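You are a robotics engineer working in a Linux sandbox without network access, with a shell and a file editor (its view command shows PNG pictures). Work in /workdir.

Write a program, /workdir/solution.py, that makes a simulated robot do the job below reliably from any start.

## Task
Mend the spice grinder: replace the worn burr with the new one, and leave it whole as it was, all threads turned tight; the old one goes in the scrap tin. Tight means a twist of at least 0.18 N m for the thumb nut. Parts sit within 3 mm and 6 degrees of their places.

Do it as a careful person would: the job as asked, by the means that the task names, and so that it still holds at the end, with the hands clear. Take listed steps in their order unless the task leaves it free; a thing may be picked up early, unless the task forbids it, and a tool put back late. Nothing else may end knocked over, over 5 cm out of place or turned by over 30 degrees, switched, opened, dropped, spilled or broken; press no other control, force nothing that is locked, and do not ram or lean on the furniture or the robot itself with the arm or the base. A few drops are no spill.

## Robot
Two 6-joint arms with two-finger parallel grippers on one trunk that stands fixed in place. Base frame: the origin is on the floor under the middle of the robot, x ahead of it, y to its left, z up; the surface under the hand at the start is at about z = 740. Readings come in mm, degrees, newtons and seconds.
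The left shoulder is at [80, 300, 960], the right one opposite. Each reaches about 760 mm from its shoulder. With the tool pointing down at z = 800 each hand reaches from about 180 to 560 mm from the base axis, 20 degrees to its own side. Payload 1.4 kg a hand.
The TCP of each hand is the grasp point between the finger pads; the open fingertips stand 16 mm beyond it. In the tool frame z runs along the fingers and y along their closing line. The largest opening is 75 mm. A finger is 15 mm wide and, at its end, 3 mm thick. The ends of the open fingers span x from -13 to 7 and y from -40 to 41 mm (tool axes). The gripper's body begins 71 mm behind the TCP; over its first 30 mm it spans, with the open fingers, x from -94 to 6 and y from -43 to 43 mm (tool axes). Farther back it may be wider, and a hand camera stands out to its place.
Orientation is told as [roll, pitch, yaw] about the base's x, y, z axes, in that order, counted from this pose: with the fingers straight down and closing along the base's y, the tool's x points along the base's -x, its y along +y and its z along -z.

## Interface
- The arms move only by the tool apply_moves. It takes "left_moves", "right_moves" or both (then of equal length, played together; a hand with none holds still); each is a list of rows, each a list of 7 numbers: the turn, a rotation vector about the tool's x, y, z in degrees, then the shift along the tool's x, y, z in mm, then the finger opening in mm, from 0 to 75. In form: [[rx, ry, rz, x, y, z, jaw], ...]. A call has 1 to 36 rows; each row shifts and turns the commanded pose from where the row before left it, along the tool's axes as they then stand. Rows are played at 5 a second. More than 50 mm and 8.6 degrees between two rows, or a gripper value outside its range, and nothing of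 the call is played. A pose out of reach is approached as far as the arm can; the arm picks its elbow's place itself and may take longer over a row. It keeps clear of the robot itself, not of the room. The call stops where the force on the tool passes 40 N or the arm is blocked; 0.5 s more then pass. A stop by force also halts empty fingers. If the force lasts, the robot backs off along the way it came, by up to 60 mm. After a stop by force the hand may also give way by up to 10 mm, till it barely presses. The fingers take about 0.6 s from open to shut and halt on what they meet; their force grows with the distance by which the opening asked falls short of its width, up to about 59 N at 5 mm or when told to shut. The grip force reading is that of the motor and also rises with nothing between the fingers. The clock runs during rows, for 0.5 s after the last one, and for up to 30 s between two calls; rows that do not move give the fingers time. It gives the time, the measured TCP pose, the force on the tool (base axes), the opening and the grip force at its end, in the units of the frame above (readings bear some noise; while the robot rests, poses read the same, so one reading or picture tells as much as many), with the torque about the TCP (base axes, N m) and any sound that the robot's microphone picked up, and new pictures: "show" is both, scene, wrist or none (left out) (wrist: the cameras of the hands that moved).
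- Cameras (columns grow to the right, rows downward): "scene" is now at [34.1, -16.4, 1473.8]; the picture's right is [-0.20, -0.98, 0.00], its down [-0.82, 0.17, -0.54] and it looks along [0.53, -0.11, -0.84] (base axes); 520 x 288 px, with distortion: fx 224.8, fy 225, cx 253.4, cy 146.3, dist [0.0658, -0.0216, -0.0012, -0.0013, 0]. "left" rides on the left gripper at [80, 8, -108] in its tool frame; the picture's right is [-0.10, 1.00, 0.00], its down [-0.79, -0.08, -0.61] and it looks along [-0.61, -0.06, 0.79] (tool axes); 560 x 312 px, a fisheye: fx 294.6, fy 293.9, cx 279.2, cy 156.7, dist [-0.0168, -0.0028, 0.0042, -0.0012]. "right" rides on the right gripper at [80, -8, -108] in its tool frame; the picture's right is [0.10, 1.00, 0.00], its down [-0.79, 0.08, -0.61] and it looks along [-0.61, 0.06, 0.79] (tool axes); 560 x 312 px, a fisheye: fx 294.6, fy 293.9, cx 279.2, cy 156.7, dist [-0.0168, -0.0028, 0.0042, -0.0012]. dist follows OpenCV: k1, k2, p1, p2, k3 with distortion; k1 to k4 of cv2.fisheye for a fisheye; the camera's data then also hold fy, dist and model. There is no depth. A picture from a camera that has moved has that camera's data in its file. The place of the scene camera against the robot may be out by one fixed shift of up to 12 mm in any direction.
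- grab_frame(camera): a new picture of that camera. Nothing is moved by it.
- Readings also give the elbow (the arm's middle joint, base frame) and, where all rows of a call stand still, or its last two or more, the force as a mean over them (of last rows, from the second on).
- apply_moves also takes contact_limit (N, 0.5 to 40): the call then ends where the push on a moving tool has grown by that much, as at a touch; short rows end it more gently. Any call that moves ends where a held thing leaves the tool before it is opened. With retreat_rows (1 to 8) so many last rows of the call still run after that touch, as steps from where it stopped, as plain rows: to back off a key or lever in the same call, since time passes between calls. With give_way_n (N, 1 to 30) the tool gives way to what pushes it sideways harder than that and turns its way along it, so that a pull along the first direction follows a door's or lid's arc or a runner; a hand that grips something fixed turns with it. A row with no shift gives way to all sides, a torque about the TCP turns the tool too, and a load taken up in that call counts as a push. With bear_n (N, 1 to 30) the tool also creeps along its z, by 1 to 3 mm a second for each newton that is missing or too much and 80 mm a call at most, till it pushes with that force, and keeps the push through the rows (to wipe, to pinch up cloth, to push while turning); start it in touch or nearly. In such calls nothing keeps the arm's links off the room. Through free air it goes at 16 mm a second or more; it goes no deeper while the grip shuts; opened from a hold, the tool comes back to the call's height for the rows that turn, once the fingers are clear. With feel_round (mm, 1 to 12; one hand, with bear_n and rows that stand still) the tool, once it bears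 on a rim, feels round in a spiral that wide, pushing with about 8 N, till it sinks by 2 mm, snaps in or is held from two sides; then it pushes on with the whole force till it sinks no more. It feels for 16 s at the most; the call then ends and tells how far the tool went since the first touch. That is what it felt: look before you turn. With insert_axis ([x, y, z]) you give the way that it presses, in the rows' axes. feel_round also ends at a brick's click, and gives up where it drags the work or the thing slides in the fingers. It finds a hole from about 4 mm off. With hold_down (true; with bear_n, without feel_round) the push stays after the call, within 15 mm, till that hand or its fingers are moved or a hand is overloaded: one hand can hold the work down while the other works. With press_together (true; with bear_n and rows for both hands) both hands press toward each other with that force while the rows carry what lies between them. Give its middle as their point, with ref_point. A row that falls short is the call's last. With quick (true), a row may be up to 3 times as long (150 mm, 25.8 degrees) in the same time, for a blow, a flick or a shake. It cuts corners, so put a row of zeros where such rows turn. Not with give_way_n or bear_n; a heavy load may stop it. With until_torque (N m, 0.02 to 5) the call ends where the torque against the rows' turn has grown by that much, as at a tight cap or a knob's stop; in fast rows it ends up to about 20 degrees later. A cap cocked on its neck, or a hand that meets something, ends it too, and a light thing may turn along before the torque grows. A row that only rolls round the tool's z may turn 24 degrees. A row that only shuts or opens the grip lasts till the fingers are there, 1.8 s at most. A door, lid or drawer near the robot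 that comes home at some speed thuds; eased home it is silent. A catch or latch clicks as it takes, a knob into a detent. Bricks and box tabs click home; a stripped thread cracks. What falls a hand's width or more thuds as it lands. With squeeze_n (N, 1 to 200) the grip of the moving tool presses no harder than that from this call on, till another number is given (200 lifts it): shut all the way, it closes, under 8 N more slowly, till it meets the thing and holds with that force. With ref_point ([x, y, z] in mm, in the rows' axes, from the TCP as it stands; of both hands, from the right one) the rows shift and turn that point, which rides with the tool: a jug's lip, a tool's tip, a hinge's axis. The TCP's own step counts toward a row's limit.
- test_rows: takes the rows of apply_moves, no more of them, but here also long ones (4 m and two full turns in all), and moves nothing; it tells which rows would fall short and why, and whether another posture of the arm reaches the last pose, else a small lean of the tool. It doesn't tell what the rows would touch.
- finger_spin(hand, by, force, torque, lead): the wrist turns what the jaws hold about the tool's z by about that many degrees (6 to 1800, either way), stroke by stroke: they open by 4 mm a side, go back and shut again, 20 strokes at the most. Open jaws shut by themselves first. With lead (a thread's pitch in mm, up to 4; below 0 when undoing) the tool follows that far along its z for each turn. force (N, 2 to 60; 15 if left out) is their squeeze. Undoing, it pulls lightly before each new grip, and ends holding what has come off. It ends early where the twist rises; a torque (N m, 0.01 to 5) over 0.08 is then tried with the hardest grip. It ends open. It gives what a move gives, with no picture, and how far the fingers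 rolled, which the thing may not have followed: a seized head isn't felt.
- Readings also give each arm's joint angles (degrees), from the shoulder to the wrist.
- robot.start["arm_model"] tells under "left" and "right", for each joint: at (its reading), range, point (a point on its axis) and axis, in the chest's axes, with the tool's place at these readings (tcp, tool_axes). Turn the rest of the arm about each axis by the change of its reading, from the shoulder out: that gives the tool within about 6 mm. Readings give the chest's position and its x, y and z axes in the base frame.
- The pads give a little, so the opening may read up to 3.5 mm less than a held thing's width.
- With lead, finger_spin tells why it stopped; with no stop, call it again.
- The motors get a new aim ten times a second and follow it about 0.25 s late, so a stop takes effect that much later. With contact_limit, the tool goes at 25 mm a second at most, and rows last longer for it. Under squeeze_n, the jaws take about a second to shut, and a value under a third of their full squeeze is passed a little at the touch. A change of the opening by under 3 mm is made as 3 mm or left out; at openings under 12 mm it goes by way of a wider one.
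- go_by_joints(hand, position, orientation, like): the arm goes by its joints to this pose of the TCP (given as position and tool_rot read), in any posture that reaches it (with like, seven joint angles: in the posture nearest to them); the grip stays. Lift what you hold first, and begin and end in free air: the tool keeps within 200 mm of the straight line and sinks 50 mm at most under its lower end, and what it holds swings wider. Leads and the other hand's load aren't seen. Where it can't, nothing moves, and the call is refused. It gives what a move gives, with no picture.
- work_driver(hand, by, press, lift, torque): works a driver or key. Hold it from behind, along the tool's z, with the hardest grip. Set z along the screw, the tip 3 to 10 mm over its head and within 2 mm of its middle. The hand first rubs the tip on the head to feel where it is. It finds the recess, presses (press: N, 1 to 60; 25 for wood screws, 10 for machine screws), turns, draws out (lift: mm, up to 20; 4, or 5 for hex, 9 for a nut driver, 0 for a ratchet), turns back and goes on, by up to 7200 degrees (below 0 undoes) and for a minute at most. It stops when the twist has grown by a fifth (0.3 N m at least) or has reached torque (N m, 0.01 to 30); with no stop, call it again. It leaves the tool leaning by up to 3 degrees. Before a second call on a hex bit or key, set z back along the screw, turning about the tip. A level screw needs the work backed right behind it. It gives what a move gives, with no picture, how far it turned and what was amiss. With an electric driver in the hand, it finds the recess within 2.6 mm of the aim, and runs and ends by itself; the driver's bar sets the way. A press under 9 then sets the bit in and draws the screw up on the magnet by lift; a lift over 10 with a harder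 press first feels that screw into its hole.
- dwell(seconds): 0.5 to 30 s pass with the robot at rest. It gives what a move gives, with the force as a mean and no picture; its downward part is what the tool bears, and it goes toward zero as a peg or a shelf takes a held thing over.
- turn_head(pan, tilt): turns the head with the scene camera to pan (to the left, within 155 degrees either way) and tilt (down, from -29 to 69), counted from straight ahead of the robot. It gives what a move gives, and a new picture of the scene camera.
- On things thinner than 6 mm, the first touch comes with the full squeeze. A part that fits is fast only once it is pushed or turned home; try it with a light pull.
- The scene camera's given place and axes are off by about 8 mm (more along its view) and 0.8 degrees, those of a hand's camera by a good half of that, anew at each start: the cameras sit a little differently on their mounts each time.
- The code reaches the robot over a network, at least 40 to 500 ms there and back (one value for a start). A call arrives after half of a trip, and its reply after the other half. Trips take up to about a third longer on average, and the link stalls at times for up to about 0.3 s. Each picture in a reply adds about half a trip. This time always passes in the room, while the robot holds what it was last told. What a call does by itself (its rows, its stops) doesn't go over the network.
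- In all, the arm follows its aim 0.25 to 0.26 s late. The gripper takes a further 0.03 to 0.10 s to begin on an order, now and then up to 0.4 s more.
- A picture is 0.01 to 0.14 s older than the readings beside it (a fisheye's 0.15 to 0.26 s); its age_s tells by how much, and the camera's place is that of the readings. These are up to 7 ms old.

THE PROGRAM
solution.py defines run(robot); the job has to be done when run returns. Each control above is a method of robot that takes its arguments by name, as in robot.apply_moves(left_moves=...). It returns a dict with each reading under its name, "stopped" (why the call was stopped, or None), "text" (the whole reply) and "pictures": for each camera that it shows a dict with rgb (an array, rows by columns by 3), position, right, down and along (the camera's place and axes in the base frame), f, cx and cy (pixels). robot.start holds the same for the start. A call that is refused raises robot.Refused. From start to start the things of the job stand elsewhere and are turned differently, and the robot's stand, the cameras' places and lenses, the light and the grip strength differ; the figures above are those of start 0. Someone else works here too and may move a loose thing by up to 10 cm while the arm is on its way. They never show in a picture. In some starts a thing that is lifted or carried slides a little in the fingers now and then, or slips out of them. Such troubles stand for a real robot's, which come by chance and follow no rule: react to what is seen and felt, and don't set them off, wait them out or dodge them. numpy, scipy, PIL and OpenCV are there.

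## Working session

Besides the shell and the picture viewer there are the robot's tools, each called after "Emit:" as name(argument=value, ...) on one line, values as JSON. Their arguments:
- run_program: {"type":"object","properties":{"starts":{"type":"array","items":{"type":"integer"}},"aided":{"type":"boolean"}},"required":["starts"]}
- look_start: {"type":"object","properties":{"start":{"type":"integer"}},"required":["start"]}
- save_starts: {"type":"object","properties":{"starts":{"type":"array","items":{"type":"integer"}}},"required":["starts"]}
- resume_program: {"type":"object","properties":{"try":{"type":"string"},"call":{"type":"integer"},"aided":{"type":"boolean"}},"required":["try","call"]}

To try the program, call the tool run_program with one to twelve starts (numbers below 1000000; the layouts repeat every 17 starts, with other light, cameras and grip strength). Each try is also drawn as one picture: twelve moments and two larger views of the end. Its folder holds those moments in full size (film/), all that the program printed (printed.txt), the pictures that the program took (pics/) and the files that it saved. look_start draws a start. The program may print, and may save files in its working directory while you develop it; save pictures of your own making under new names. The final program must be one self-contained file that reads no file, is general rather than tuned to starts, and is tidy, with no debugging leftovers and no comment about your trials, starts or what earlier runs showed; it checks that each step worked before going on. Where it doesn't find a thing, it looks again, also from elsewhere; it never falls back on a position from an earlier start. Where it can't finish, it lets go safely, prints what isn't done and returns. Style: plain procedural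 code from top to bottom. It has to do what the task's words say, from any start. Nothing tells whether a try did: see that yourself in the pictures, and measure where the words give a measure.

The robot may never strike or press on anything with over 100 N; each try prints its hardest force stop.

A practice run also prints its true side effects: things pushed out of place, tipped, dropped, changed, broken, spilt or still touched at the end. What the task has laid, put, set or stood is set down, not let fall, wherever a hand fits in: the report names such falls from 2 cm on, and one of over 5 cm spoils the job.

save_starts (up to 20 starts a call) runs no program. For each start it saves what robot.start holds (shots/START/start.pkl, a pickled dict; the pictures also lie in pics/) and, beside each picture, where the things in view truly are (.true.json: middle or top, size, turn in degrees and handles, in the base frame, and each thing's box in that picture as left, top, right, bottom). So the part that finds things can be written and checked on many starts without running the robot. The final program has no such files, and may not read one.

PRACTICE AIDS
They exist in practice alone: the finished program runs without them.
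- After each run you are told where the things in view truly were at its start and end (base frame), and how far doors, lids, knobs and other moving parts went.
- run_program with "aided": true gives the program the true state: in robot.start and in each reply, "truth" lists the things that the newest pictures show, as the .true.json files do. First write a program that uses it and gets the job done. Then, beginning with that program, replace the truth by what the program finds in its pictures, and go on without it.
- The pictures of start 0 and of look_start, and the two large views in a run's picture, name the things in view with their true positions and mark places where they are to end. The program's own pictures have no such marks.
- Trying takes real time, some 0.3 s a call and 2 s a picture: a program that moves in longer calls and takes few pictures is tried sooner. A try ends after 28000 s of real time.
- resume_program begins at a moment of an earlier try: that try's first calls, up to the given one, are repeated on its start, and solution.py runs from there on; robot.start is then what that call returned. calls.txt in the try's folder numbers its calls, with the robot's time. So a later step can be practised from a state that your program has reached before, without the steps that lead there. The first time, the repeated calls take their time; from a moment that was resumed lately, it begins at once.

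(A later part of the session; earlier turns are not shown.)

```bash
cd /workdir; sed -n 1401,1901p builds/cand.py
```

```text
def parking_stances(arm, bench):
    """Orientations of the tool, against the arm's bearing, with their costs and whether the held part stands at them.

    A crank that lay upside down is held across its arm, and is rolled over onto its side."""
    lean, rolls, stances = lean_of(arm.grip) if abs(arm.grip[1, 2]) < 0.5 else 20, (0,), []
    if arm.held == "crank" and abs(arm.grip[1, 0]) < 0.5:
        lean, rolls = wrapped(lean + 180), (-50, 50)
    pitches = np.unique(np.clip([lean, lean - 8, lean + 8, *PITCHES], PITCHES[0], PITCHES[-1]))
    for side, pitch, roll in product((0, 30, -30, 60, -60, 85, -85, 108, -108), pitches, rolls):
        T = frame(R=turn("z", side) @ turn("x", roll)) @ tool_at((0, 0, 0), pitch, 0)
        stands = tilt_of(T @ arm.grip) < 25
        turned = wrapped(heading((T @ arm.grip)[:3, 0]) - 90 * crank_side(arm, bench)) * (arm.held == "crank")
        stances.append((4 * abs(lean - pitch) + 0.2 * abs(side) + abs(turned) * (1 if stands else 0.1), T, stands))
    return stances


def in_the_way(arm, bench, points):
    """Whether something with these points would stand where the hand needs room at the tin or the new burr."""
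    for name in ({"new burr"} if in_tin(bench, "worn burr") else {"tin", "new burr"}) & set(bench.places):
        p = bench.places[name][:3, 3]
        ahead, aside, _ = ((points - p) @ turn("z", bearing(arm, p))).T
        if ((ahead > -220) & (ahead < 70) & (np.abs(aside) < 55)).any():
            return True
    return False


def next_grip(arm, bench, tool, stands):
    """The tool's pose that will get a better grip of the held part once it has been let go at this pose."""
    place, pad = tool @ arm.grip, [*apply(tool, PAD)[:2], TABLE + 14]
    if not stands:
        toward = bearing(arm, place[:3, 3])
        return pad_at(pad, -26, toward + wrapped(2 * (heading(place[:3, 2]) - toward)) / 2)
    if arm.held == "crank":
        return pad_at(apply(place, HOLDS["crank"][0][0]), LEAN["crank"], heading(place[:3, 0]) - 90 * crank_side(arm, bench))
    return tool


def parking(arm, bench, shunned):
    """The tool's pose that puts the held part on a clear place of the table, as upright as the grip allows."""
    own, others = apply(arm.grip, part_skin(arm.held)), things(bench)
    hand, best, chosen = hand_skin(min(75, round(arm.span + 22))), np.inf, None

    def margin(points, T):
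        if not all(promising(arm, raised(T, z), 7) for z in (0, 40)):
            return 0
        return min(45, *(clearance(apply(raised(T, z), points), others) for z in (0, 60)))

    options = product(parking_stances(arm, bench), parking_spots(arm, bench, shunned))
    for (cost, T, stands), (more, p) in sorted(options, key=lambda option: option[0][0] + option[1][0]):
        if cost + more > best:
            break
        tool = frame(p - [0, 0, apply(T, np.vstack([own, hand]))[:, 2].min()], turn("z", bearing(arm, p))) @ T
        now = 0 if in_the_way(arm, bench, apply(tool, own)) else margin(np.vstack([own, hand]), tool)
        cost += more + 0.6 * (45 - now)
        if now > 10 and cost < best:
            cost += 300 * (margin(hand, next_grip(arm, bench, tool, stands)) <= 10)
            if cost < best:
                best, chosen = cost, tool
    if chosen is None:
        raise Trouble("there is no room on the table for the %s" % arm.held)
    return chosen


def lowered(arm, tool, level):
    """The pose at the height where the lowest point of the hand and its load is at that level."""
    return raised(tool, level - apply(tool, hand_points(arm))[:, 2].min())


def release(arm, bench, tool, spare):
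    """Lowers the held part to this pose of the tool, lets go and draws the hand up. Gives the part's pose."""
    move(arm, raised(tool, 9))
    settle(arm, raised(tool, 9), 2)
    move(arm, raised(tool, -2), 2.5, free=False)
    name, place = arm.held, tool_pose(arm) @ arm.grip
    bench.places[name] = upright(place) if tilt_of(place) < 15 else place
    let_go(arm, spare)
    move(arm, frame(30 * unit([0, 0, 1] - tool[2, 1] * tool[:3, 1])) @ tool, 8)
    return place


def set_down(arm, bench, shunned="new burr"):
    """Puts the held part on the table. One that may topple there is looked for anew."""
    name, tool = arm.held, parking(arm, bench, shunned)
    travel(arm, bench, raised(tool, 25))
    check_held(arm)
    if tilt_of(release(arm, bench, lowered(arm, tool, TABLE), 20)) < 15:
        see_part(bench, name, look(arm), 0.36)
    else:
        forget(bench, name)


# -------------------------------------------------- The job ---------------------------------------------------

THREAD_PITCH = 1.0
THREAD_END = 5.5
TIGHT = 0.24


def swing(arm, tool, axis, angle, rise=0.0, **options):
    """Swings the hand from that pose round an upright axis, rising that much on the way. Gives the pose at the end."""
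    poses = [moved(tool, k * np.array([0, 0, rise, 0, 0, angle]), axis) for k in np.linspace(0, 1, int(abs(angle) / 7.5) + 2)[1:]]
    follow(arm, poses, **options)
    return poses[-1]


def nut_pose(place, yaw):
    return pad_at(apply(place, HOLDS["nut"][0][0]), LEAN["nut"], yaw)


def stroke_range(arm, bench):
    """The two directions between which the hand can swing round the nut."""
    seat = seat_pose(bench.grinder, "nut")
    toward = bearing(arm, seat[:3, 3])
    ends = [max(a for a in range(0, 86, 5) if a == 0 or reachable(arm, raised(nut_pose(seat, toward + way * a), 28), 8))
            for way in (-1, 1)]
    return toward - ends[0], toward + ends[1]


def reach_nut(arm, bench, yaw):
    """Brings the open fingers round the nut. Gives its height over its seat."""
    arm.jaw = 47
    travel(arm, bench, raised(nut_pose(seat_pose(bench.grinder, "nut"), yaw), 30))
    seat, off = see_on_shaft(arm, bench, "nut", 3)
    move(arm, raised(nut_pose(seat, yaw), off[2] + 8))
    move(arm, raised(nut_pose(seat, yaw), off[2]))
    return off[2]


def grip_nut(arm, bench, yaw, height, squeeze):
    """Looks at the nut between the open fingers and grips it. Gives its pose and its height over its seat."""
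    seat, off = see_on_shaft(arm, bench, "nut", height)
    place = raised(seat, off[2])
    settle(arm, nut_pose(place, yaw), 1.2)
    close_on(arm, "nut", place, HOLDS["nut"][0][1], squeeze)
    return place, off[2]


def comes_off(arm, bench, tool, height):
    """Pulls lightly at the nut, and lifts it off if it follows."""
    for lift in (8, 15):
        move(arm, raised(tool, lift), 2, free=False)
        if see_on_shaft(arm, bench, "nut", height + 4)[1][2] > height + 4:
            bench.fitted.remove("nut")
            move(arm, raised(tool, 24), 4, free=False)
            check_held(arm)
            return True
    move(arm, raised(tool, 3), 3, rest=1, free=False)
    return False


def unscrew(arm, bench):
    """Turns the nut up its thread, stroke by stroke, and with a light pull near the end, until it comes away."""
    first, last = stroke_range(arm, bench)
    height, heights, rise = reach_nut(arm, bench, first), [], THREAD_PITCH * (last - first) / 360
    while len(heights) * rise < 10:
        place, height = grip_nut(arm, bench, first, height, SQUEEZE)
        height += rise
        heights.append(height)
        pull = 4 if height > THREAD_END or (len(heights) > 3 and height < heights[-4] + rise) else 0
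        tool = raised(swing(arm, nut_pose(place, first), place[:3, 3], last - first, rise + pull, rest=1, free=False), -pull)
        if pull and comes_off(arm, bench, tool, height):
            return
        let_go(arm)
        swing(arm, tool, place[:3, 3], first - last, rest=4)
    raise Trouble("the nut does not come off")


def get_hold(arm, bench, name):
    """Sees to it that the part is in the fingers."""
    if arm.held is None and name == "nut" and name in bench.fitted:
        unscrew(arm, bench)
    elif arm.held is None:
        take(arm, bench, name)


def pouring_way(arm, bench):
    """Poses that turn the held hopper from upright to mouth down, low over a clear place of the table."""
    spots = [p for cost, p in sorted(parking_spots(arm, bench, "new burr"), key=lambda spot: -spot[1][0])]
    for steepest, margin, side, p in product((-78, -66, -54), (14, 6), (-90, -105, -75, 90, 105, 75), spots):
        way = [lowered(arm, tool_at(p, pitch, bearing(arm, p) + side), TABLE + margin + 1) for pitch in range(steepest, 31, 12)]
        if all(promising(arm, T, 6) for T in way + [raised(way[-1], 25)]) and is_free(arm, bench, way, margin):
            return way[::-1]
    raise Trouble("there is no room to empty the hopper")


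def pour_out_nut(arm, bench):
    """Tips the held hopper out with a shake, and sets it down away from where the nut has gone."""
    way = pouring_way(arm, bench)
    travel(arm, bench, raised(way[0], 25))
    for poses, size in (([T for A, B in zip(way, way[1:]) for T in line(A, B, 12, 4)], 7), ([raised(T, 25) for T in way[::-1]], 14)):
        shake = [frame(turn("z", angle) @ [size, 0, size / 2 * (-1) ** k]) @ poses[-1] for k, angle in enumerate(range(0, 2640, 165))]
        follow(arm, [T for T in poses + shake + poses[-1:] if reachable(arm, T, 3)], 6, False)
    bench.places["nut"], bench.nut_in_hopper = frame([*way[-1][:2, 3], TABLE]), False
    bench.pourings += 1
    bench.lost.append("nut")
    set_down(arm, bench, "nut")
    forget(bench, "nut")
    find_lost(arm, bench)
    if bench.nut_in_hopper:
        raise Trouble("the nut stays in the hopper")


def park(arm, bench, name):
    """Takes a part off the shaft and sets it on the table."""
    if name == "nut" and bench.nut_in_hopper:
        return
    get_hold(arm, bench, name)
    if name == "hopper" and bench.nut_in_hopper:
        pour_out_nut(arm, bench)
    else:
        set_down(arm, bench)


def tin_pose(arm, bench):
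    """The tool's pose that has the held part inside the tin, as low over its floor as the arm reaches."""
    tin, options = bench.places["tin"], []
    own, others = apply(arm.grip, part_skin(arm.held)), things(bench, ["tin"])
    walls = [(SHAPE["tin"][1:], tin)]
    for pitch in range(30, 67, 3):
        for short in (0, 8, 14, 20, 26):
            tool = facing(arm, tin[:3, 3], pitch, 0, 7 + short, 0)
            tool = lowered(arm, tool, TABLE + 4.5)
            if reachable(arm, tool, 3):
                drop, stretch = apply(tool, own)[:, 2].min() - TABLE, max(38 - readings_for(arm, tool)[2], 0)
                options.append((drop + 0.2 * short + 0.2 * abs(pitch - lean_of(arm.grip)) + 0.8 * stretch, pitch, short, tool))
    for cost, pitch, short, tool in sorted(options, key=lambda option: option[0]):
        poses = [raised(tool, z) for z in (0, 15, 45)]
        if (all(reachable(arm, T, 3) for T in poses) and room(hand_points(arm), poses[2], others) > 8
                and all(clearance(apply(T, np.vstack([own, hand_skin(round(arm.span + 10))])), walls + others) > 3 for T in poses)):
            return tool
    raise Trouble("the tin is out of reach", "tin")


def see_tin(arm, bench):
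    """Looks at the tin from before it, and gives that view."""
    stances = [(pitch, 0, back, 80) for back in (70, 110, 150, 200) for pitch in (25, 35)]
    views = look_from(arm, bench, [facing(arm, bench.places["tin"][:3, 3], *stance) for stance in stances])
    if not views:
        raise Trouble("the tin is out of sight", "tin")
    bench.places["tin"] = on_table(see_part(bench, "tin", views[0], 0.4))
    return views[0]


def scrap(arm, bench, name):
    """Lays a part on the floor of the tin."""
    if in_tin(bench, name):
        return
    get_hold(arm, bench, name)
    see_tin(arm, bench)
    travel(arm, bench, raised(tin_pose(arm, bench), 45))
    bench.places["tin"] = on_table(see_part(bench, "tin", check_held(arm), 0.3))
    laid = release(arm, bench, tin_pose(arm, bench), 10)
    bench.places[name], fit = recognise(bench, name, [see_tin(arm, bench)], laid)
    if fit < 0.25 or not in_tin(bench, name):
        raise Trouble("the %s does not show in the tin" % name, name)


def fitting_pose(arm, bench):
    """The held part's pose in its seat as the hand can bring it there, or None if the grip does not suit."""
    name, seat = arm.held, seat_pose(bench.grinder, arm.held)
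    if not suits(name, lean_of(arm.grip)) or abs(arm.grip[1, 2]) > 0.2 or np.linalg.norm(apply(inv(arm.grip), PAD)[:2]) > 9:
        return None
    side = wrapped(yaw_of(seat @ inv(arm.grip)) - bearing(arm, seat[:3, 3]))
    as_it_was = [angle for angle in ((0, 120, 240) if name == "hopper" else (0,)) if name == "crank" or abs(wrapped(side + angle)) < 62]
    for angle in as_it_was + [other - side for other in (0, -25, 25, -50, 50) if name != "crank"]:
        place = seat @ frame(R=turn("z", angle))
        if all(reachable(arm, raised(place @ inv(arm.grip), z), 3) for z in (0, SHAFT_TOP + 17 - SEAT[name])):
            return place
    return None


def entry_height(name):
    """How high over its seat a part is brought onto the shaft's axis: with the shaft's tip just short of its bore."""
    return SHAFT_TOP + 3 - SEAT[name] - 30 * (name == "hopper")


def shown_seat(arm, bench, seat):
    """The held part's seat as it shows from here."""
    tip = apply(see_grinder(arm, bench, check_held(arm)), [0, 0, SHAFT_TOP])
    return frame(tip - [0, 0, SHAFT_TOP - SEAT[arm.held]], seat[:3, :3])


def hover(arm, bench, seat):
    """Holds the part over the shaft, on its axis. Gives the seat as it shows from there."""
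    above, tolerance = entry_height(arm.held), 0.9 if arm.held in ("crank", "nut") else 1.4
    travel(arm, bench, raised(seat @ inv(arm.grip), SHAFT_TOP + 17 - SEAT[arm.held]))
    move(arm, raised(seat @ inv(arm.grip), above + 7))
    for _ in range(5):
        seat = shown_seat(arm, bench, seat)
        miss = gap(tool_pose(arm) @ arm.grip, raised(seat, above))
        if np.linalg.norm(miss[:2]) < tolerance and abs(miss[2]) < 2.5:
            break
        settle(arm, raised(seat @ inv(arm.grip), above), 0.7 * tolerance, arm.grip[:3, 3])
    return seat


def sink(arm, bench, seat, end):
    """Lowers the held part straight down the shaft to that height over its seat. Gives the pose at which the tool presses it.

    Where the part is caught, it is eased and tried a little aside; where it binds on the shaft, it is also pushed harder.
    The arm bends at a light touch unseen by its readings, so the close fits are judged by sight."""
    name, top = arm.held, gap(tool_pose(arm) @ arm.grip, seat)[2]
    straight, playing, drift = raised(tool_pose(arm), -top), np.array([1, 1, 0, 0, 0, name == "crank"]), np.zeros(6)
    for height in np.linspace(top, end, int(max(top - end, 0) / 17) + 2)[1:]:
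        by_sight, aside, push = name in ("ring", "crank", "nut") and height < 20, np.zeros(6), 0
        for k in range(1, 15):
            pressing = raised(moved(straight, drift + aside, seat[:3, 3]), height - 3)
            if push:
                move(arm, raised(pressing, -push), 3, rest=2, free=False)
            move(arm, pressing, 3, free=not (by_sight or push))
            miss = gap(tool_pose(arm) @ arm.grip, raised(seat, height))
            if by_sight or miss[2] > 2.3:
                shown = frame(seat_pose(see_grinder(arm, bench, check_held(arm)), name)[:3, 3], seat[:3, :3])
                miss = gap(tool_pose(arm) @ arm.grip, raised(shown, height))
                if np.linalg.norm(miss[:2]) < 1 and SEAT[name] + height + miss[2] < SHAFT_TOP - 2:
                    push = min(push + 3, 12)
                else:
                    drift += 0.7 * playing * (aside - miss)
            if miss[2] < (0.5 + 0.06 * k if name == "nut" else 2.3):
                break
            aside = playing * [*(turn("z", 137.5 * k) @ [0.14 * k + 0.5 * (not by_sight), 0, 0]), 0, 0, 3 * (k % 3 - 1)]
            move(arm, raised(moved(straight, drift + aside, seat[:3, 3]), height + miss[2] + 2.5), 2, rest=1, free=False)
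        else:
            raise Trouble("the %s does not go down the shaft" % name)
    return pressing


def start_thread(arm, bench, seat, tool):
    """Presses the nut on the end of the thread and turns it in, and makes sure that it has stayed down."""
    angle = stroke_range(arm, bench)[0] - yaw_of(tool)
    swing(arm, raised(tool, 1), seat[:3, 3], angle, free=False)
    seat = seat @ frame(R=turn("z", angle))
    if gap(tool_pose(arm) @ arm.grip, shown_seat(arm, bench, seat))[2] > THREAD_END + 0.6:
        sink(arm, bench, seat, THREAD_END)


def put_on(arm, bench, name):
    """Puts a part into its seat on the shaft; the nut onto the end of its thread."""
    for _ in range(7):
        get_hold(arm, bench, name)
        seat = fitting_pose(arm, bench)
        if seat is not None:
            break
        set_down(arm, bench)
        find_lost(arm, bench)
    else:
        raise Trouble("the %s cannot be gripped the right way up" % name)
    seat = hover(arm, bench, seat)
    below = [(grinder_shape(bench), bench.grinder)]
    fingers = apply(frame(seat_pose(bench.grinder, name)[:3, 3], seat[:3, :3]) @ inv(arm.grip), hand_skin(round(arm.width)))
    end = THREAD_END if name == "nut" else next((z for z in range(9) if clearance(fingers + [0, 0, z], below) > 0), 9)
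    tool = sink(arm, bench, seat, end)
    bench.fitted.append(name)
    if name == "nut":
        start_thread(arm, bench, seat, tool)
    let_go(arm, 7 if name == "new burr" else 14)
    move(arm, raised(tool_pose(arm), 28), 8)
    seat, off = see_on_shaft(arm, bench, name, end * (name == "nut"))
    if name != "nut" and off[2] > 2.5:
        bench.fitted.remove(name)
        bench.places[name] = moved(seat, off, seat[:3, 3])
        raise Trouble("the %s is not down in its seat" % name)


def twist(arm, axis):
    """The torque that the hand feels about an upright axis."""
    lever = (tool_pose(arm)[:3, 3] - axis) / 1000
    return arm.reply[arm.hand + "_ft_torque"][2] + np.cross(lever, force(arm))[2]


def screw_on(arm, bench, name):
    """Runs the nut down its thread and turns it tight, in small steps once the twist rises above that of free turning."""
    detour = [(park, "crank"), (park, "hopper"), (put_on, "hopper"), (put_on, "crank")] * bench.nut_in_hopper
    if not all(persist(arm, bench, *step) for step in detour) or "crank" not in bench.fitted:
        raise Trouble("the nut could not be got out of the hopper")
    if name not in bench.fitted:
        put_on(arm, bench, name)
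    last, first = stroke_range(arm, bench)
    height, heights, idle, squeeze = reach_nut(arm, bench, first), [], [], 28
    while len(heights) < 5 or height < heights[-5] - 0.5 or (height < 1 and squeeze < 55 and len(heights) < 40):
        place, height = grip_nut(arm, bench, first, height, squeeze)
        heights.append(height)
        tool, left, net, firm = nut_pose(place, first), first - last, 0, 0
        while left > 3:
            step = min(left, 90 if height > 1.2 else 20 if net < 0.07 else 7)
            tool = swing(arm, tool, place[:3, 3], -step, -THREAD_PITCH * step / 360, rest=2, free=False)
            left -= step
            if height > 1.2:
                idle.append(twist(arm, place[:3, 3]))
            net = twist(arm, place[:3, 3]) - (np.median(idle) if idle else 0.1)
            firm = firm + 1 if net > TIGHT and height < 1.2 else 0
            if firm == 2 or (firm and net > TIGHT + 0.08):
                print("The nut is turned to %.2f N m." % net)
                let_go(arm)
                move(arm, raised(tool, 35), 8)
                return
        squeeze += 8 * (net > 0.12 and left < 4 and height < 0.3)
        let_go(arm)
        swing(arm, tool, place[:3, 3], first - last, rest=4)
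    if height > 1:
        unscrew(arm, bench)
    raise Trouble("the nut does not turn tight")


def straighten(arm, bench, name):
    """Turns the crank back by its knob where the nut has dragged it round within its play."""
    knob, width = HOLDS[name][-1]
    seat = seat_pose(bench.grinder, name)
    grip = inv(pad_at(apply(seat, knob), 30, bearing(arm, apply(seat, knob)))) @ seat
    arm.jaw = 50
    travel(arm, bench, raised(seat @ inv(grip), 25))
    seat, off = see_on_shaft(arm, bench, name)
    if abs(off[5]) < 2.5:
        return
    place = seat @ frame(R=turn("z", off[5]))
    move(arm, raised(place @ inv(grip), 6))
    settle(arm, place @ inv(grip), 1.2)
    close_on(arm, name, place, width, 15)
    tool, pulled = tool_pose(arm), 0
    while abs(off[5]) > 1.5 and pulled < 20:
        tool, pulled = swing(arm, tool, seat[:3, 3], -np.clip(off[5], -4, 4), free=False), pulled + min(abs(off[5]), 4)
        seat, off = see_on_shaft(arm, bench, name)
    move(arm, tool_pose(arm), rest=1, free=False)
    let_go(arm, 22)
    move(arm, raised(tool_pose(arm), 35), 8)
    if abs(see_on_shaft(arm, bench, name)[1][5]) > 4:
        raise Trouble("the crank stays askew")


def rest_pose(arm):
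    """A pose high over the table; for the left hand one that is out of the right arm's way."""
    angle = bearing(arm, tool_pose(arm)[:3, 3]) if arm.hand == "right" else 30
    return tool_at(polar(arm, 300, angle, 1010), 15, angle)


def rise(arm, bench, name):
    """Goes straight up from the start, clear of all that may stand on the table, and then to the pose of rest."""
    start = tool_pose(arm)
    poses = [start]
    for z in np.arange(start[2, 3] + 20, 1010, 20):
        leaning = [tool_at([*start[:2, 3], z], pitch, yaw_of(start)) for pitch in range(0, 60, 3)]
        poses += [T for T in leaning if reachable(arm, T, 3)][:1]
    follow(arm, poses[1:] + by_joints(arm, poses[-1], rest_pose(arm)), 4)


def get_ready(arm, bench, name):
    rise(arm, bench, name)
    find_camera_mount(arm)
    bench.lost = ["grinder", "tin", "board", "new burr"]


def persist(arm, bench, step, name):
    """Does a step. After a mishap it backs off, looks for what has gone astray and tries again."""
    for attempt in range(7):
        try:
            if attempt:
                back_off(arm, bench)
            find_lost(arm, bench)
            step(arm, bench, name)
            return True
        except Trouble as trouble:
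            print("%s: %s" % (name, trouble.args[0]))
            for thing in trouble.args[1:]:
                forget(bench, thing)
        except (arm.robot.Refused, ArithmeticError, LookupError, TypeError, ValueError, cv2.error) as error:
            print("%s: %r" % (name, error))
    return False


STEPS = [(get_ready, "camera", "set up the hand's camera"),
         (park, "nut", "unscrew the nut"), (park, "crank", "take off the crank"),
         (park, "hopper", "take off the hopper"), (park, "ring", "take off the ring"),
         (scrap, "worn burr", "put the worn burr in the tin"), (put_on, "new burr", "fit the new burr"),
         (put_on, "ring", "fit the ring"), (put_on, "hopper", "fit the hopper"), (put_on, "crank", "fit the crank"),
         (screw_on, "nut", "turn the nut tight"), (straighten, "crank", "set the crank straight")]


def withdraw(arm, bench, name):
    """Sets down what is still held, and draws the hand back."""
    if arm.held:
        set_down(arm, bench)
    arm.jaw = 75
    travel(arm, bench, rest_pose(arm))


def run(robot):
    arm = new_arm(robot, "right")
    bench = SimpleNamespace(grinder=None, fitted=["worn burr", "ring", "hopper", "crank", "nut"], places={}, yaws={},
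                            lost=[], nut_in_hopper=False, pourings=0)
    persist(new_arm(robot, "left"), bench, rise, "left hand")
    steps = list(STEPS)
    while steps:
        if not persist(arm, bench, *steps[0][:2]):
            break
        steps.pop(0)
    bench.lost = []
    persist(arm, bench, withdraw, "hand")
    print("Not done: " + "; ".join(step[2] for step in steps) if steps else "The grinder is mended.")
```

```bash
cd /workdir; python3 -m pyflakes builds/cand.py 2>&1 | head; awk 'length>124{print FILENAME": "FNR": "length}' builds/cand.py | wc -l; awk 'length>128{print FNR": "length}' builds/cand.py; cat dev/m2.py; cat dev/use.sh; grep -n "def look(arm)" -A9 dev/see.py; cat dev/dbg.py | head -80
```

```text
python3.13: No module named pyflakes
23
735: 136
965: 131
1159: 129
1310: 142
1352: 132
1503: 130
1592: 133
1593: 134
1631: 132
1666: 136
"""Practice only: opens the fingers part way along a carry, to test the recovery."""
import os,job,hand,way,arm as armmod
from job import *
S=int(os.getcwd().split('start')[-1].split('_')[0])
PLAN={200:['01','08'],201:['02','10'],202:['03','07'],203:['04','09'],204:['05','10'],205:['01','09'],206:['02','07'],207:['03','10'],208:['04','08'],209:['01','05'],210:['05','09']}
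TODO=set(PLAN.get(S,[]))
rng=np.random.default_rng(S)
plain=armmod.follow
def naughty(arm,poses,*a,**k):
    key=dbg.CTX.get('step','')[:2]
    if arm.held and key in TODO and len(poses)>8 and arm.held not in ('',) and k.get('free',True) and np.linalg.norm((poses[-1][:3,3]-poses[0][:3,3])[:2])>60:
        TODO.discard(key);n=int(rng.integers(1,len(poses)))
        plain(arm,poses[:n],0,False)
        log('MISCHIEF',key,arm.held,n,len(poses),(tool_pose(arm)@arm.grip)[:3,3])
        arm.jaw=min(75,arm.span+6);play(arm,[],2);arm.jaw=0;play(arm,[],3)
        dbg.state(arm,'dropped')
        raise Trouble('the arm was stopped (mischief)')
    return plain(arm,poses,*a,**k)
way.follow=naughty
#!/bin/bash
printf 'import sys\nsys.path.insert(0,"/workdir/dev")\nfrom %s import run\n' $1 > /workdir/solution.py
5:def look(arm):
6-    """A view from the hand's camera: the picture, the camera's true pose, and what hides part of it."""
7-    pic = arm.robot.grab_frame(camera=arm.hand)["pictures"][arm.hand]
8-    tool = tool_pose(arm)
9-    view = pic, tool @ arm.eye, [(gripper(arm.width), tool)] + ([(SHAPE[arm.held], tool @ arm.grip)] if arm.held else [])
10-    dbg.keep(arm, view)
11-    return view
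12-
13-
14-def behind(view, others):
import pickle,numpy as np,cv2
np.set_printoptions(precision=2,suppress=True,linewidth=220)
LOG=None
def log(*a):
    global LOG
    if LOG is None: LOG=open('log.txt','w')
    print(*a,file=LOG,flush=True)
def truth(s,name):
    for x in s.get('truth') or []:
        if x['name']==name and 'centre' in x: return x
N=[0,0];CTX={}
def keep(arm,view):
    CTX["held"]=arm.held;CTX["grip"]=arm.grip
    N[0]+=1;pic=view[0];pic['n']=N[0]
    pickle.dump(dict(pic=dict(pic),C=view[1],tool=view[2][0][1],width=arm.width,q=arm.q,t=arm.reply['t'],truth=arm.reply.get('truth'),ctx=dict(CTX)),open('v%03d.pkl'%N[0],'wb'))
    cv2.imwrite('v%03d_right.png'%N[0],pic['rgb'][:,:,::-1])
def draw(view,items,label=''):
    import mdl
    N[1]+=1
    im=mdl.overlay(view[0],[(s,T,view,c) for (s,T),c in zip(items,[(0,255,255),(255,0,255),(0,255,0),(255,255,0)])],label='v%d %s'%(view[0].get('n',0),label))
    cv2.imwrite('o%03d.jpg'%N[1],im)
def tr(s):
    return ' | '.join('%s %s y%d t%d'%(x['name'].split()[-1][:4],[int(v) for v in x['centre']],x['yaw'],x['tilt']) for x in s.get('truth') or [] if 'centre' in x and x['name'].split()[-1] not in('leaflet','tin','board'))
class Counting:
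    def __init__(s,robot,n=0): globals()['AIDED']=robot.start.get('truth') is not None;s._r=robot;s.n=n;s.start=robot.start;s.Refused=robot.Refused
    def __getattr__(s,k):
        f=getattr(s._r,k)
        def g(**kw):
            s.n+=1;return f(**kw)
        return g
def checkpoint(name,arm,*more):
    r=arm.robot;arm.robot=None;rep=arm.reply;arm.reply={k:v for k,v in rep.items() if k!='pictures'}
    pickle.dump((r.n,N,arm,more),open('cp_%s.pkl'%name,'wb'));arm.robot=r;log('CHECKPOINT',name,'call',r.n)
def restore(robot,f):
    n,NN,arm,more=pickle.load(open(f,'rb'));arm.robot=Counting(robot,n);N[:]=NN
    return (arm,*more)

def trace(arm,rows,last,qc):
    r=arm.reply
    with open('trace.pkl','ab') as f: pickle.dump(dict(t=r['t'],rows=rows,last=last,qc=qc,q=arm.q,F=r.get('right_mean force'),F1=r['right_contact_force'],T=r['right_ft_torque'],w=arm.width,gf=r['right_finger_force'],ctx=dict(CTX),text=r['text']),f)
def traces(run):
    out=[];f=open(run+'/trace.pkl','rb')
    while True:
        try: out.append(pickle.load(f))
        except EOFError: return out
def state(arm,tag):
    r=arm.reply;extra=[l for l in r['text'].split('\n') if not l.startswith(('right_','left_','t:','chest','head','right joints'))]
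    s=tr(arm.robot.grab_frame(camera='right'),arm.held) if r.get('truth') is not None or AIDED else ''
    log('%.1f'%r['t'],tag,'w',arm.width,r['right_finger_force'],'F',r.get('right_mean force'),'T',r['right_ft_torque'],extra or '',s)
AIDED=False
def tr(s,only=None):
    return ' | '.join('%s %s y%d t%d'%(x['name'].replace('spice grinder ','').replace('grinding ','').replace('grinder ','').replace('brass ','').replace('thumb ',''),[int(v) for v in x['centre']],x['yaw'],x['tilt']) for x in s.get('truth') or [] if 'centre' in x and x['name'].split()[-1] not in('leaflet','tin','board') and (only is None or only in x['name'] or 'base' in x['name']))
def step(name,arm,bench):
    CTX['step']=name;log('=====',name,'t',arm.reply['t'],'view',N[0],'bias',arm.bias);checkpoint(name.replace(' ','_'),arm,bench)
def scene(robot):
    r=robot.grab_frame(camera='scene');k=CTX['scenes']=CTX.get('scenes',0)+1
    pickle.dump(dict(pic=r['pictures']['scene'],truth=r.get('truth')),open('scene%d.pkl'%k,'wb'));cv2.imwrite('scene%d.png'%k,r['pictures']['scene']['rgb'][:,:,::-1])
def layout():
    import os,json,glob
    s=int(os.getcwd().split('start')[-1].split('_')[0])%17;th={}
    for f in glob.glob('/workdir/shots/%d/pics/*.true.json'%s):
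        for x in json.load(open(f))['things']:
            if 'centre' in x: th.setdefault(x['name'],x)
    return th
def seed(robot,bench):
    global AIDED
    from vis import frame,turn
    AIDED=bool(robot.start.get('truth'));th=layout()
    P=lambda n,z:frame([*th[n]['centre'][:2],z],turn('z',th[n]['yaw']))
    bench.grinder=P('thumb nut',740)
    bench.places.update({'tin':P('scrap tin',740),'board':P('spares board',740),'new burr':P('new burr',th['new burr']['foot_top_z'][0])})
def leaning(arm,bench):
    if layout()['new burr']['tilt']>5: raise SystemExit
def draws(views,shape,T,label=''):
    import mdl
    N[1]+=1
    if views: mdl.tile([mdl.overlay(v[0],[(shape,T,v,(0,255,255))],sc=1.5,label='v%d %s'%(v[0].get('n',0),label)) for v in views],2,'o%03d.jpg'%N[1])
def error():
    import traceback;log('ERROR',traceback.format_exc())
```

```bash
cd /workdir; cat dev/dry.py; nproc; cat dev/fin.py
```

```text
"""Geometric dry run of the planner on the saved layouts."""
import sys,os,json,glob,time,pickle
import job,hand,see,way,find,parts,arm as armm,vis,dbg
from job import *
MODS=[job,hand,see,way,find,parts,armm]
def patch(name,f):
    for m in MODS:
        if hasattr(m,name): setattr(m,name,f)
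OUT=[];S=SimpleNamespace()
patch('log',lambda *a:OUT.append(' '.join(map(str,a))))
for n in('state','step','draw','draws','keep'): setattr(dbg,n,lambda *a,**k:None)
def follow_(arm,poses,rest=3,free=True):
    for T in poses:
        if not reachable(arm,T,-2): raise Trouble('unreachable %s'%T[:3,3].round())
    if poses: arm.q=readings_for(arm,poses[-1])
    S.rows+=len(poses)+rest+3
def play_(arm,aims,rest=0,**o):
    arm.width=arm.span if arm.jaw==0 else arm.jaw;S.rows+=rest+5
patch('follow',follow_);patch('play',play_)
patch('settle',lambda arm,T,tol,point=None:follow_(arm,[T]))
patch('look',lambda arm:(None,None,[]));patch('see_grip',lambda *a:None);patch('find_camera_mount',lambda a:None)
patch('see_grinder',lambda arm,bench,view:bench.grinder)
patch('see_part',lambda bench,name,view,least:bench.places[name])
patch('force',lambda arm:np.zeros(3))
def on_shaft(arm,bench,name,height=0): return seat_pose(bench.grinder,name),np.array([0,0,height+(1 if arm.held=='nut' and S.undo else 0) if name=='nut' else 0,0,0,4*(S.k<2 and name=='crank' and 'nut' in bench.fitted)],float)
patch('see_on_shaft',on_shaft)
patch('recognise',lambda bench,name,views,near=None,r=():(bench.places[name],1))
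patch('screw_on',lambda arm,bench,name:(job.put_on(arm,bench,name),job.reach_nut(arm,bench,job.stroke_range(arm,bench)[1]),move(arm,raised(tool_pose(arm),35))))
def forget_(bench,name):
    T=bench.places.get(name)
    if T is not None: OUT.append('  FORGET %s tilt %.0f'%(name,tilt_of(T)));bench.places[name]=settle_part(name,T)
def settle_part(name,T):
    t=tilt_of(T);allow={'nut':40,'hopper':30,'crank':40,'ring':48}.get(name,52)
    R=upright(T)[:3,:3] if t<allow else None
    if R is None and name=='crank':
        R=max((turn('z',heading(T[:3,0]))@turn('xy',r) for r in CRANK_RESTS[1:]),key=lambda R:np.trace(R.T@T[:3,:3])-.7*(R[2,2]<-.5))
    if R is None:
        rest={'nut':90 if t<112 else 180,'ring':90 if t<118 else 180,'hopper':72 if t<108 else 153}.get(name,118 if t<140 else 180)
        R=Rotation.from_rotvec(unit(np.cross([0,0,1],T[:3,2]))*(rest-t),degrees=True).as_matrix()@T[:3,:3]
    if name=='crank' and t<allow: R=turn('z',heading(T[:3,0]))
    return rest_at(name,R,middle(name,T))
def rest_at(name,R,p):
    P=corners(SHAPE[name])@R.T;lo,hi=P.min(0),P.max(0)
    return frame([p[0]-(lo[0]+hi[0])/2,p[1]-(lo[1]+hi[1])/2,TABLE-lo[2]],R)
patch('forget',forget_)
def layout(s):
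    th={}
    for f in glob.glob('/workdir/shots/%d/pics/*.true.json'%s):
        for x in json.load(open(f))['things']:
            if 'centre' in x: th.setdefault(x['name'],x)
    return th
def setup(s,seed=0):
    th=layout(s);start=pickle.load(open('/workdir/shots/%d/start.pkl'%s,'rb'))
    arm=new_arm(SimpleNamespace(start=start),'right');r=np.random.default_rng(seed+100*s)
    if seed:
        arm.offset=r.normal(size=6)*[.5,.8,.8,3.5,2.5,3.5];home=backward('right',tool_at(polar(arm,320,0,880),0,0))
        arm.shift=forward('right',home)[:3,3]-forward('right',home+arm.offset)[:3,3]
    P=lambda n,z:frame([*th[n]['centre'][:2],z],turn('z',th[n]['yaw']))
    bench=SimpleNamespace(yaws={},grinder=P('thumb nut',740),fitted=["worn burr","ring","hopper","crank","nut"],places={'tin':P('scrap tin',740),'board':P('spares board',740),'new burr':P('new burr',750)},lost=[],nut_in_hopper=False,pourings=0)
    if th['new burr']['tilt']>5:
        c=np.array(th['new burr']['centre']);B=bench.places['board'];l=apply(inv(B),c)[:2]/[50,55];k=np.abs(l).argmax();out=B[:3,k]*np.sign(l[k])
        R=Rotation.from_rotvec(np.cross([0,0,1],out)*th['new burr']['tilt'],degrees=True).as_matrix()
        bench.places['new burr']=rest_at('new burr',R,c)
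    S.rows=0;S.k=0;S.undo=True;OUT.clear()
    return arm,bench
def go(arm,bench,steps):
    for step,name,_ in steps:
        t=time.time()
        try:
            getattr(job,step.__name__)(arm,bench,name);bench.lost=[]
        except Trouble as e: OUT.append('  FAIL %s %s %s'%(step.__name__,name,e.args));return False
        if name=='nut': S.undo=False
        if time.time()-t>8: OUT.append('  SLOW %s %.0f'%(name,time.time()-t))
    return True
if __name__=='__main__':
    seed=int(sys.argv[1])
    for s in map(int,sys.argv[2:]) if sys.argv[2:] else range(17):
        arm,bench=setup(s,seed);ok=go(arm,bench,STEPS[:-1]+[(withdraw,'hand','')])
        print('==',s,ok,S.rows/5,stroke_range(arm,bench)-bearing(arm,bench.grinder[:3,3]))
        for l in OUT:
            if l.split()[0] in('parking','tin','FAIL','SLOW','FORGET') or (l.split()[0]=='choose' and ('burr' in l or int(l.split('cost ')[1].split()[0])>12)): print(l)
2
import sys,glob,pickle,numpy as np
for run in sorted(glob.glob('/workdir/runs/%s_start*'%sys.argv[1])):
    first,last={},{}
    for f in sorted(glob.glob(run+'/v*.pkl')):
        for x in pickle.load(open(f,'rb'))['truth'] or []:
            if 'centre' in x: first.setdefault(x['name'],x);last[x['name']]=x
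    if not last: continue
    b0,b1=first['spice grinder base'] if 'spice grinder base' in first else [v for k,v in first.items() if 'base' in k][0],[v for k,v in last.items() if 'base' in k][0]
    s='%s base moved %.0f yaw %+.0f'%(run[-11:],np.linalg.norm(np.subtract(b0['centre'],b1['centre'])),b1['yaw']-b0['yaw'])
    for k,x in last.items():
        if any(w in k for w in('hopper','crank','ring','nut')):
            s+=' | %s d%s y%+.0f t%d'%(k.split()[-1],np.subtract(np.subtract(x['centre'],b1['centre']),np.subtract(first[k]['centre'],b0['centre'])).astype(int),(x['yaw']-b1['yaw']+180)%360-180,x['tilt'])
    print(s)
```

```bash
cd /workdir; cat dev/ed.py; awk 'length>120{print FNR": "$0}' builds/cand.py
```

```text
def sub(f,a,b,n=1):
    s=open(f).read();assert s.count(a)>=1,(f,a);assert n==0 or s.count(a)==n,(f,a,s.count(a));open(f,'w').write(s.replace(a,b))
380:     return reachable(arm, T, margin) and all(np.linalg.norm(gap(T, other) / [3, 3, 3, 1, 1, 1]) > 15 for other in arm.missed)
479:             step[joints] = np.linalg.solve(J[:, joints].T @ J[:, joints] + 0.5 * np.eye(len(joints)), J[:, joints].T @ miss)
480:             options.append((np.linalg.norm(J @ step - miss) + 0.15 * len(joints) + 0.2 * (step * arm.side < 0).sum(), step))
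525:     return lathe([(radius, z - 0.2), (radius, z + 0.05)] if z else [(radius, -0.05), (radius, 0.2)], BORE, creases=False)
532: SQUARE = [(a * half, b * half, z) for half, z in ((3.9, 151.7), (3.9, 163), (2.75, 165.5)) for a in (-1, 1) for b in (-1, 1)]
547:               lathe([(6, 5.8), (10.8, 22), (11.5, 27), (11.2, 32), (9.5, 34.8), (6.5, 36)], None, (68.5, 0), False, 24)],
607: TABLE_GRID = np.stack(np.meshgrid(np.arange(220, 780, 5.0), np.arange(-760, 300, 5.0), TABLE, indexing="ij"), -1)[:, :, 0]
656:     hue = (logs - np.median(logs[uv[:, 1], uv[:, 0]], axis=0)) @ np.array([[1 / 3, 1 / 3, 1 / 3], [1, -1, 0], [0, 1, -1]]).T
666:         drawn = paint(view, [([s for s in shape if s["colour"] != BORE], T)], lambda colour: 2 if colour in colours else 1)
724:         tried += [(promise * 0.8 ** rank, T) for rank, (promise, T) in enumerate(sorted(placed, key=lambda one: -one[0]))]
735:         share = sum(count * refine(shape, T, doubt(2.5, 1), [view], pivot)[1] for view, count in zip(views, counts)) / (sum(counts) + 1)
797:     return loose + ([] if bench.grinder is None or "grinder" in without else [(grinder_shape(bench, without), bench.grinder)])
863:             aloft = [tool_at(polar(arm, 330, bearing(arm, T[:3, 3]), level), 25, bearing(arm, T[:3, 3])) for T in (start, goal)]
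867:                 if is_free(arm, bench, across, margin, spare) and all(room(points, T, others) > 2 for T in out[2:] + back[2:]):
887:     view = pic, tool @ arm.eye, [(gripper(arm.width), tool)] + ([(SHAPE[arm.held], tool @ arm.grip)] if arm.held else [])
965:             seen, share, spread = search(shape, bench.grinder, doubt(4, 1.5) if sightings else doubt(12, 3.5), [view], tool[:3, 3])
970:                 seen = max(quarter_turns(seen), key=lambda G: edge_count(seated("crank"), G, behind(view, [(shape, seen)])))
1004:     """Looks for a thing in the views, near a guessed pose or all over the table. Gives its pose and how well it fits."""
1013:         spots = [p for p in spots if not behind_grinder(bench, p)][:4] + [p for p in spots if behind_grinder(bench, p)][:2]
1020:         tops = apply(bench.grinder, [(0, 0, SEAT[name])] + [(x, y, z) for r, z in ledges for x in (-r, r) for y in (-r, r)])
1032:         T, fit = max((recognise(bench, "grinder", [view]) for view in views), key=lambda found: found[1], default=(None, 0))
1130:     """Where the grinder shows in this view, if it is in sight. Its crank and nut have play, and only count as hiding it."""
1143:     """Sees a part that is on the shaft about that high over its seat. Gives the seat, and how the part lies against it."""
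1159:     T, share = fit_or_search(SHAPE[name], bench.places[name], doubt(1.5, [0.7, 0.7, 2]), doubt([5, 5, 2], [1.5, 1.5, 5]), [view])
1167:     """By how many degrees the hopper's three spokes show turned from where they belong at its pose T, if that is clear."""
1258:     """Marks a thing as one that has to be looked for. The turn of a round part is kept, as its outline does not tell it."""
1287:     """Whether the hand can take this pose and those heights above it. The fingers may come nearer to things than the margin."""
1302:             cost, usable = cost + 30 * (across * crank_side(arm, bench) < 0.5), (abs(across) < 0.5) == (tilt_of(place) > 135)
1310:             stances += [(cost + 250 + abs(pitch - 20), pitch, yaw, [([0, 0, length / 2] + over * place[2, :3], length)]) for pitch in PITCHES]
1315:     """The handiest way to grip a part that lies so: its pose in the tool's frame, its width and the opening to come with.
1323:                for cost, pitch, yaw, allowed in grip_stances(arm, bench, name, place) for rank, hold in enumerate(allowed)
1328:                 and all(clearance(apply(raised(tool, z), hand_skin(opening)), [(SHAPE[name], place)]) > -3 for z in (0, 14))):
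1352:     return name in bench.places and (np.abs(apply(inv(bench.places["tin"]), middle(name, bench.places[name]))) < [46, 36, 45]).all()
1358:     near = {other: apart(T[:3, 3], place[:3, 3]) for other, T in bench.places.items() if other in SEAT and other != name}
1436:         return pad_at(apply(place, HOLDS["crank"][0][0]), LEAN["crank"], heading(place[:3, 0]) - 90 * crank_side(arm, bench))
1503:     poses = [moved(tool, k * np.array([0, 0, rise, 0, 0, angle]), axis) for k in np.linspace(0, 1, int(abs(angle) / 7.5) + 2)[1:]]
1562:         tool = raised(swing(arm, nut_pose(place, first), place[:3, 3], last - first, rise + pull, rest=1, free=False), -pull)
1582:         way = [lowered(arm, tool_at(p, pitch, bearing(arm, p) + side), TABLE + margin + 1) for pitch in range(steepest, 31, 12)]
1592:     for poses, size in (([T for A, B in zip(way, way[1:]) for T in line(A, B, 12, 4)], 7), ([raised(T, 25) for T in way[::-1]], 14)):
1593:         shake = [frame(turn("z", angle) @ [size, 0, size / 2 * (-1) ** k]) @ poses[-1] for k, angle in enumerate(range(0, 2640, 165))]
1627:                 options.append((drop + 0.2 * short + 0.2 * abs(pitch - lean_of(arm.grip)) + 0.8 * stretch, pitch, short, tool))
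1631:                 and all(clearance(apply(T, np.vstack([own, hand_skin(round(arm.span + 10))])), walls + others) > 3 for T in poses)):
1663:     if not suits(name, lean_of(arm.grip)) or abs(arm.grip[1, 2]) > 0.2 or np.linalg.norm(apply(inv(arm.grip), PAD)[:2]) > 9:
1666:     as_it_was = [angle for angle in ((0, 120, 240) if name == "hopper" else (0,)) if name == "crank" or abs(wrapped(side + angle)) < 62]
1700:     """Lowers the held part straight down the shaft to that height over its seat. Gives the pose at which the tool presses it.
1702:     Where the part is caught, it is eased and tried a little aside; where it binds on the shaft, it is also pushed harder.
1724:             move(arm, raised(moved(straight, drift + aside, seat[:3, 3]), height + miss[2] + 2.5), 2, rest=1, free=False)
1752:     fingers = apply(frame(seat_pose(bench.grinder, name)[:3, 3], seat[:3, :3]) @ inv(arm.grip), hand_skin(round(arm.width)))
1774:     """Runs the nut down its thread and turns it tight, in small steps once the twist rises above that of free turning."""
```

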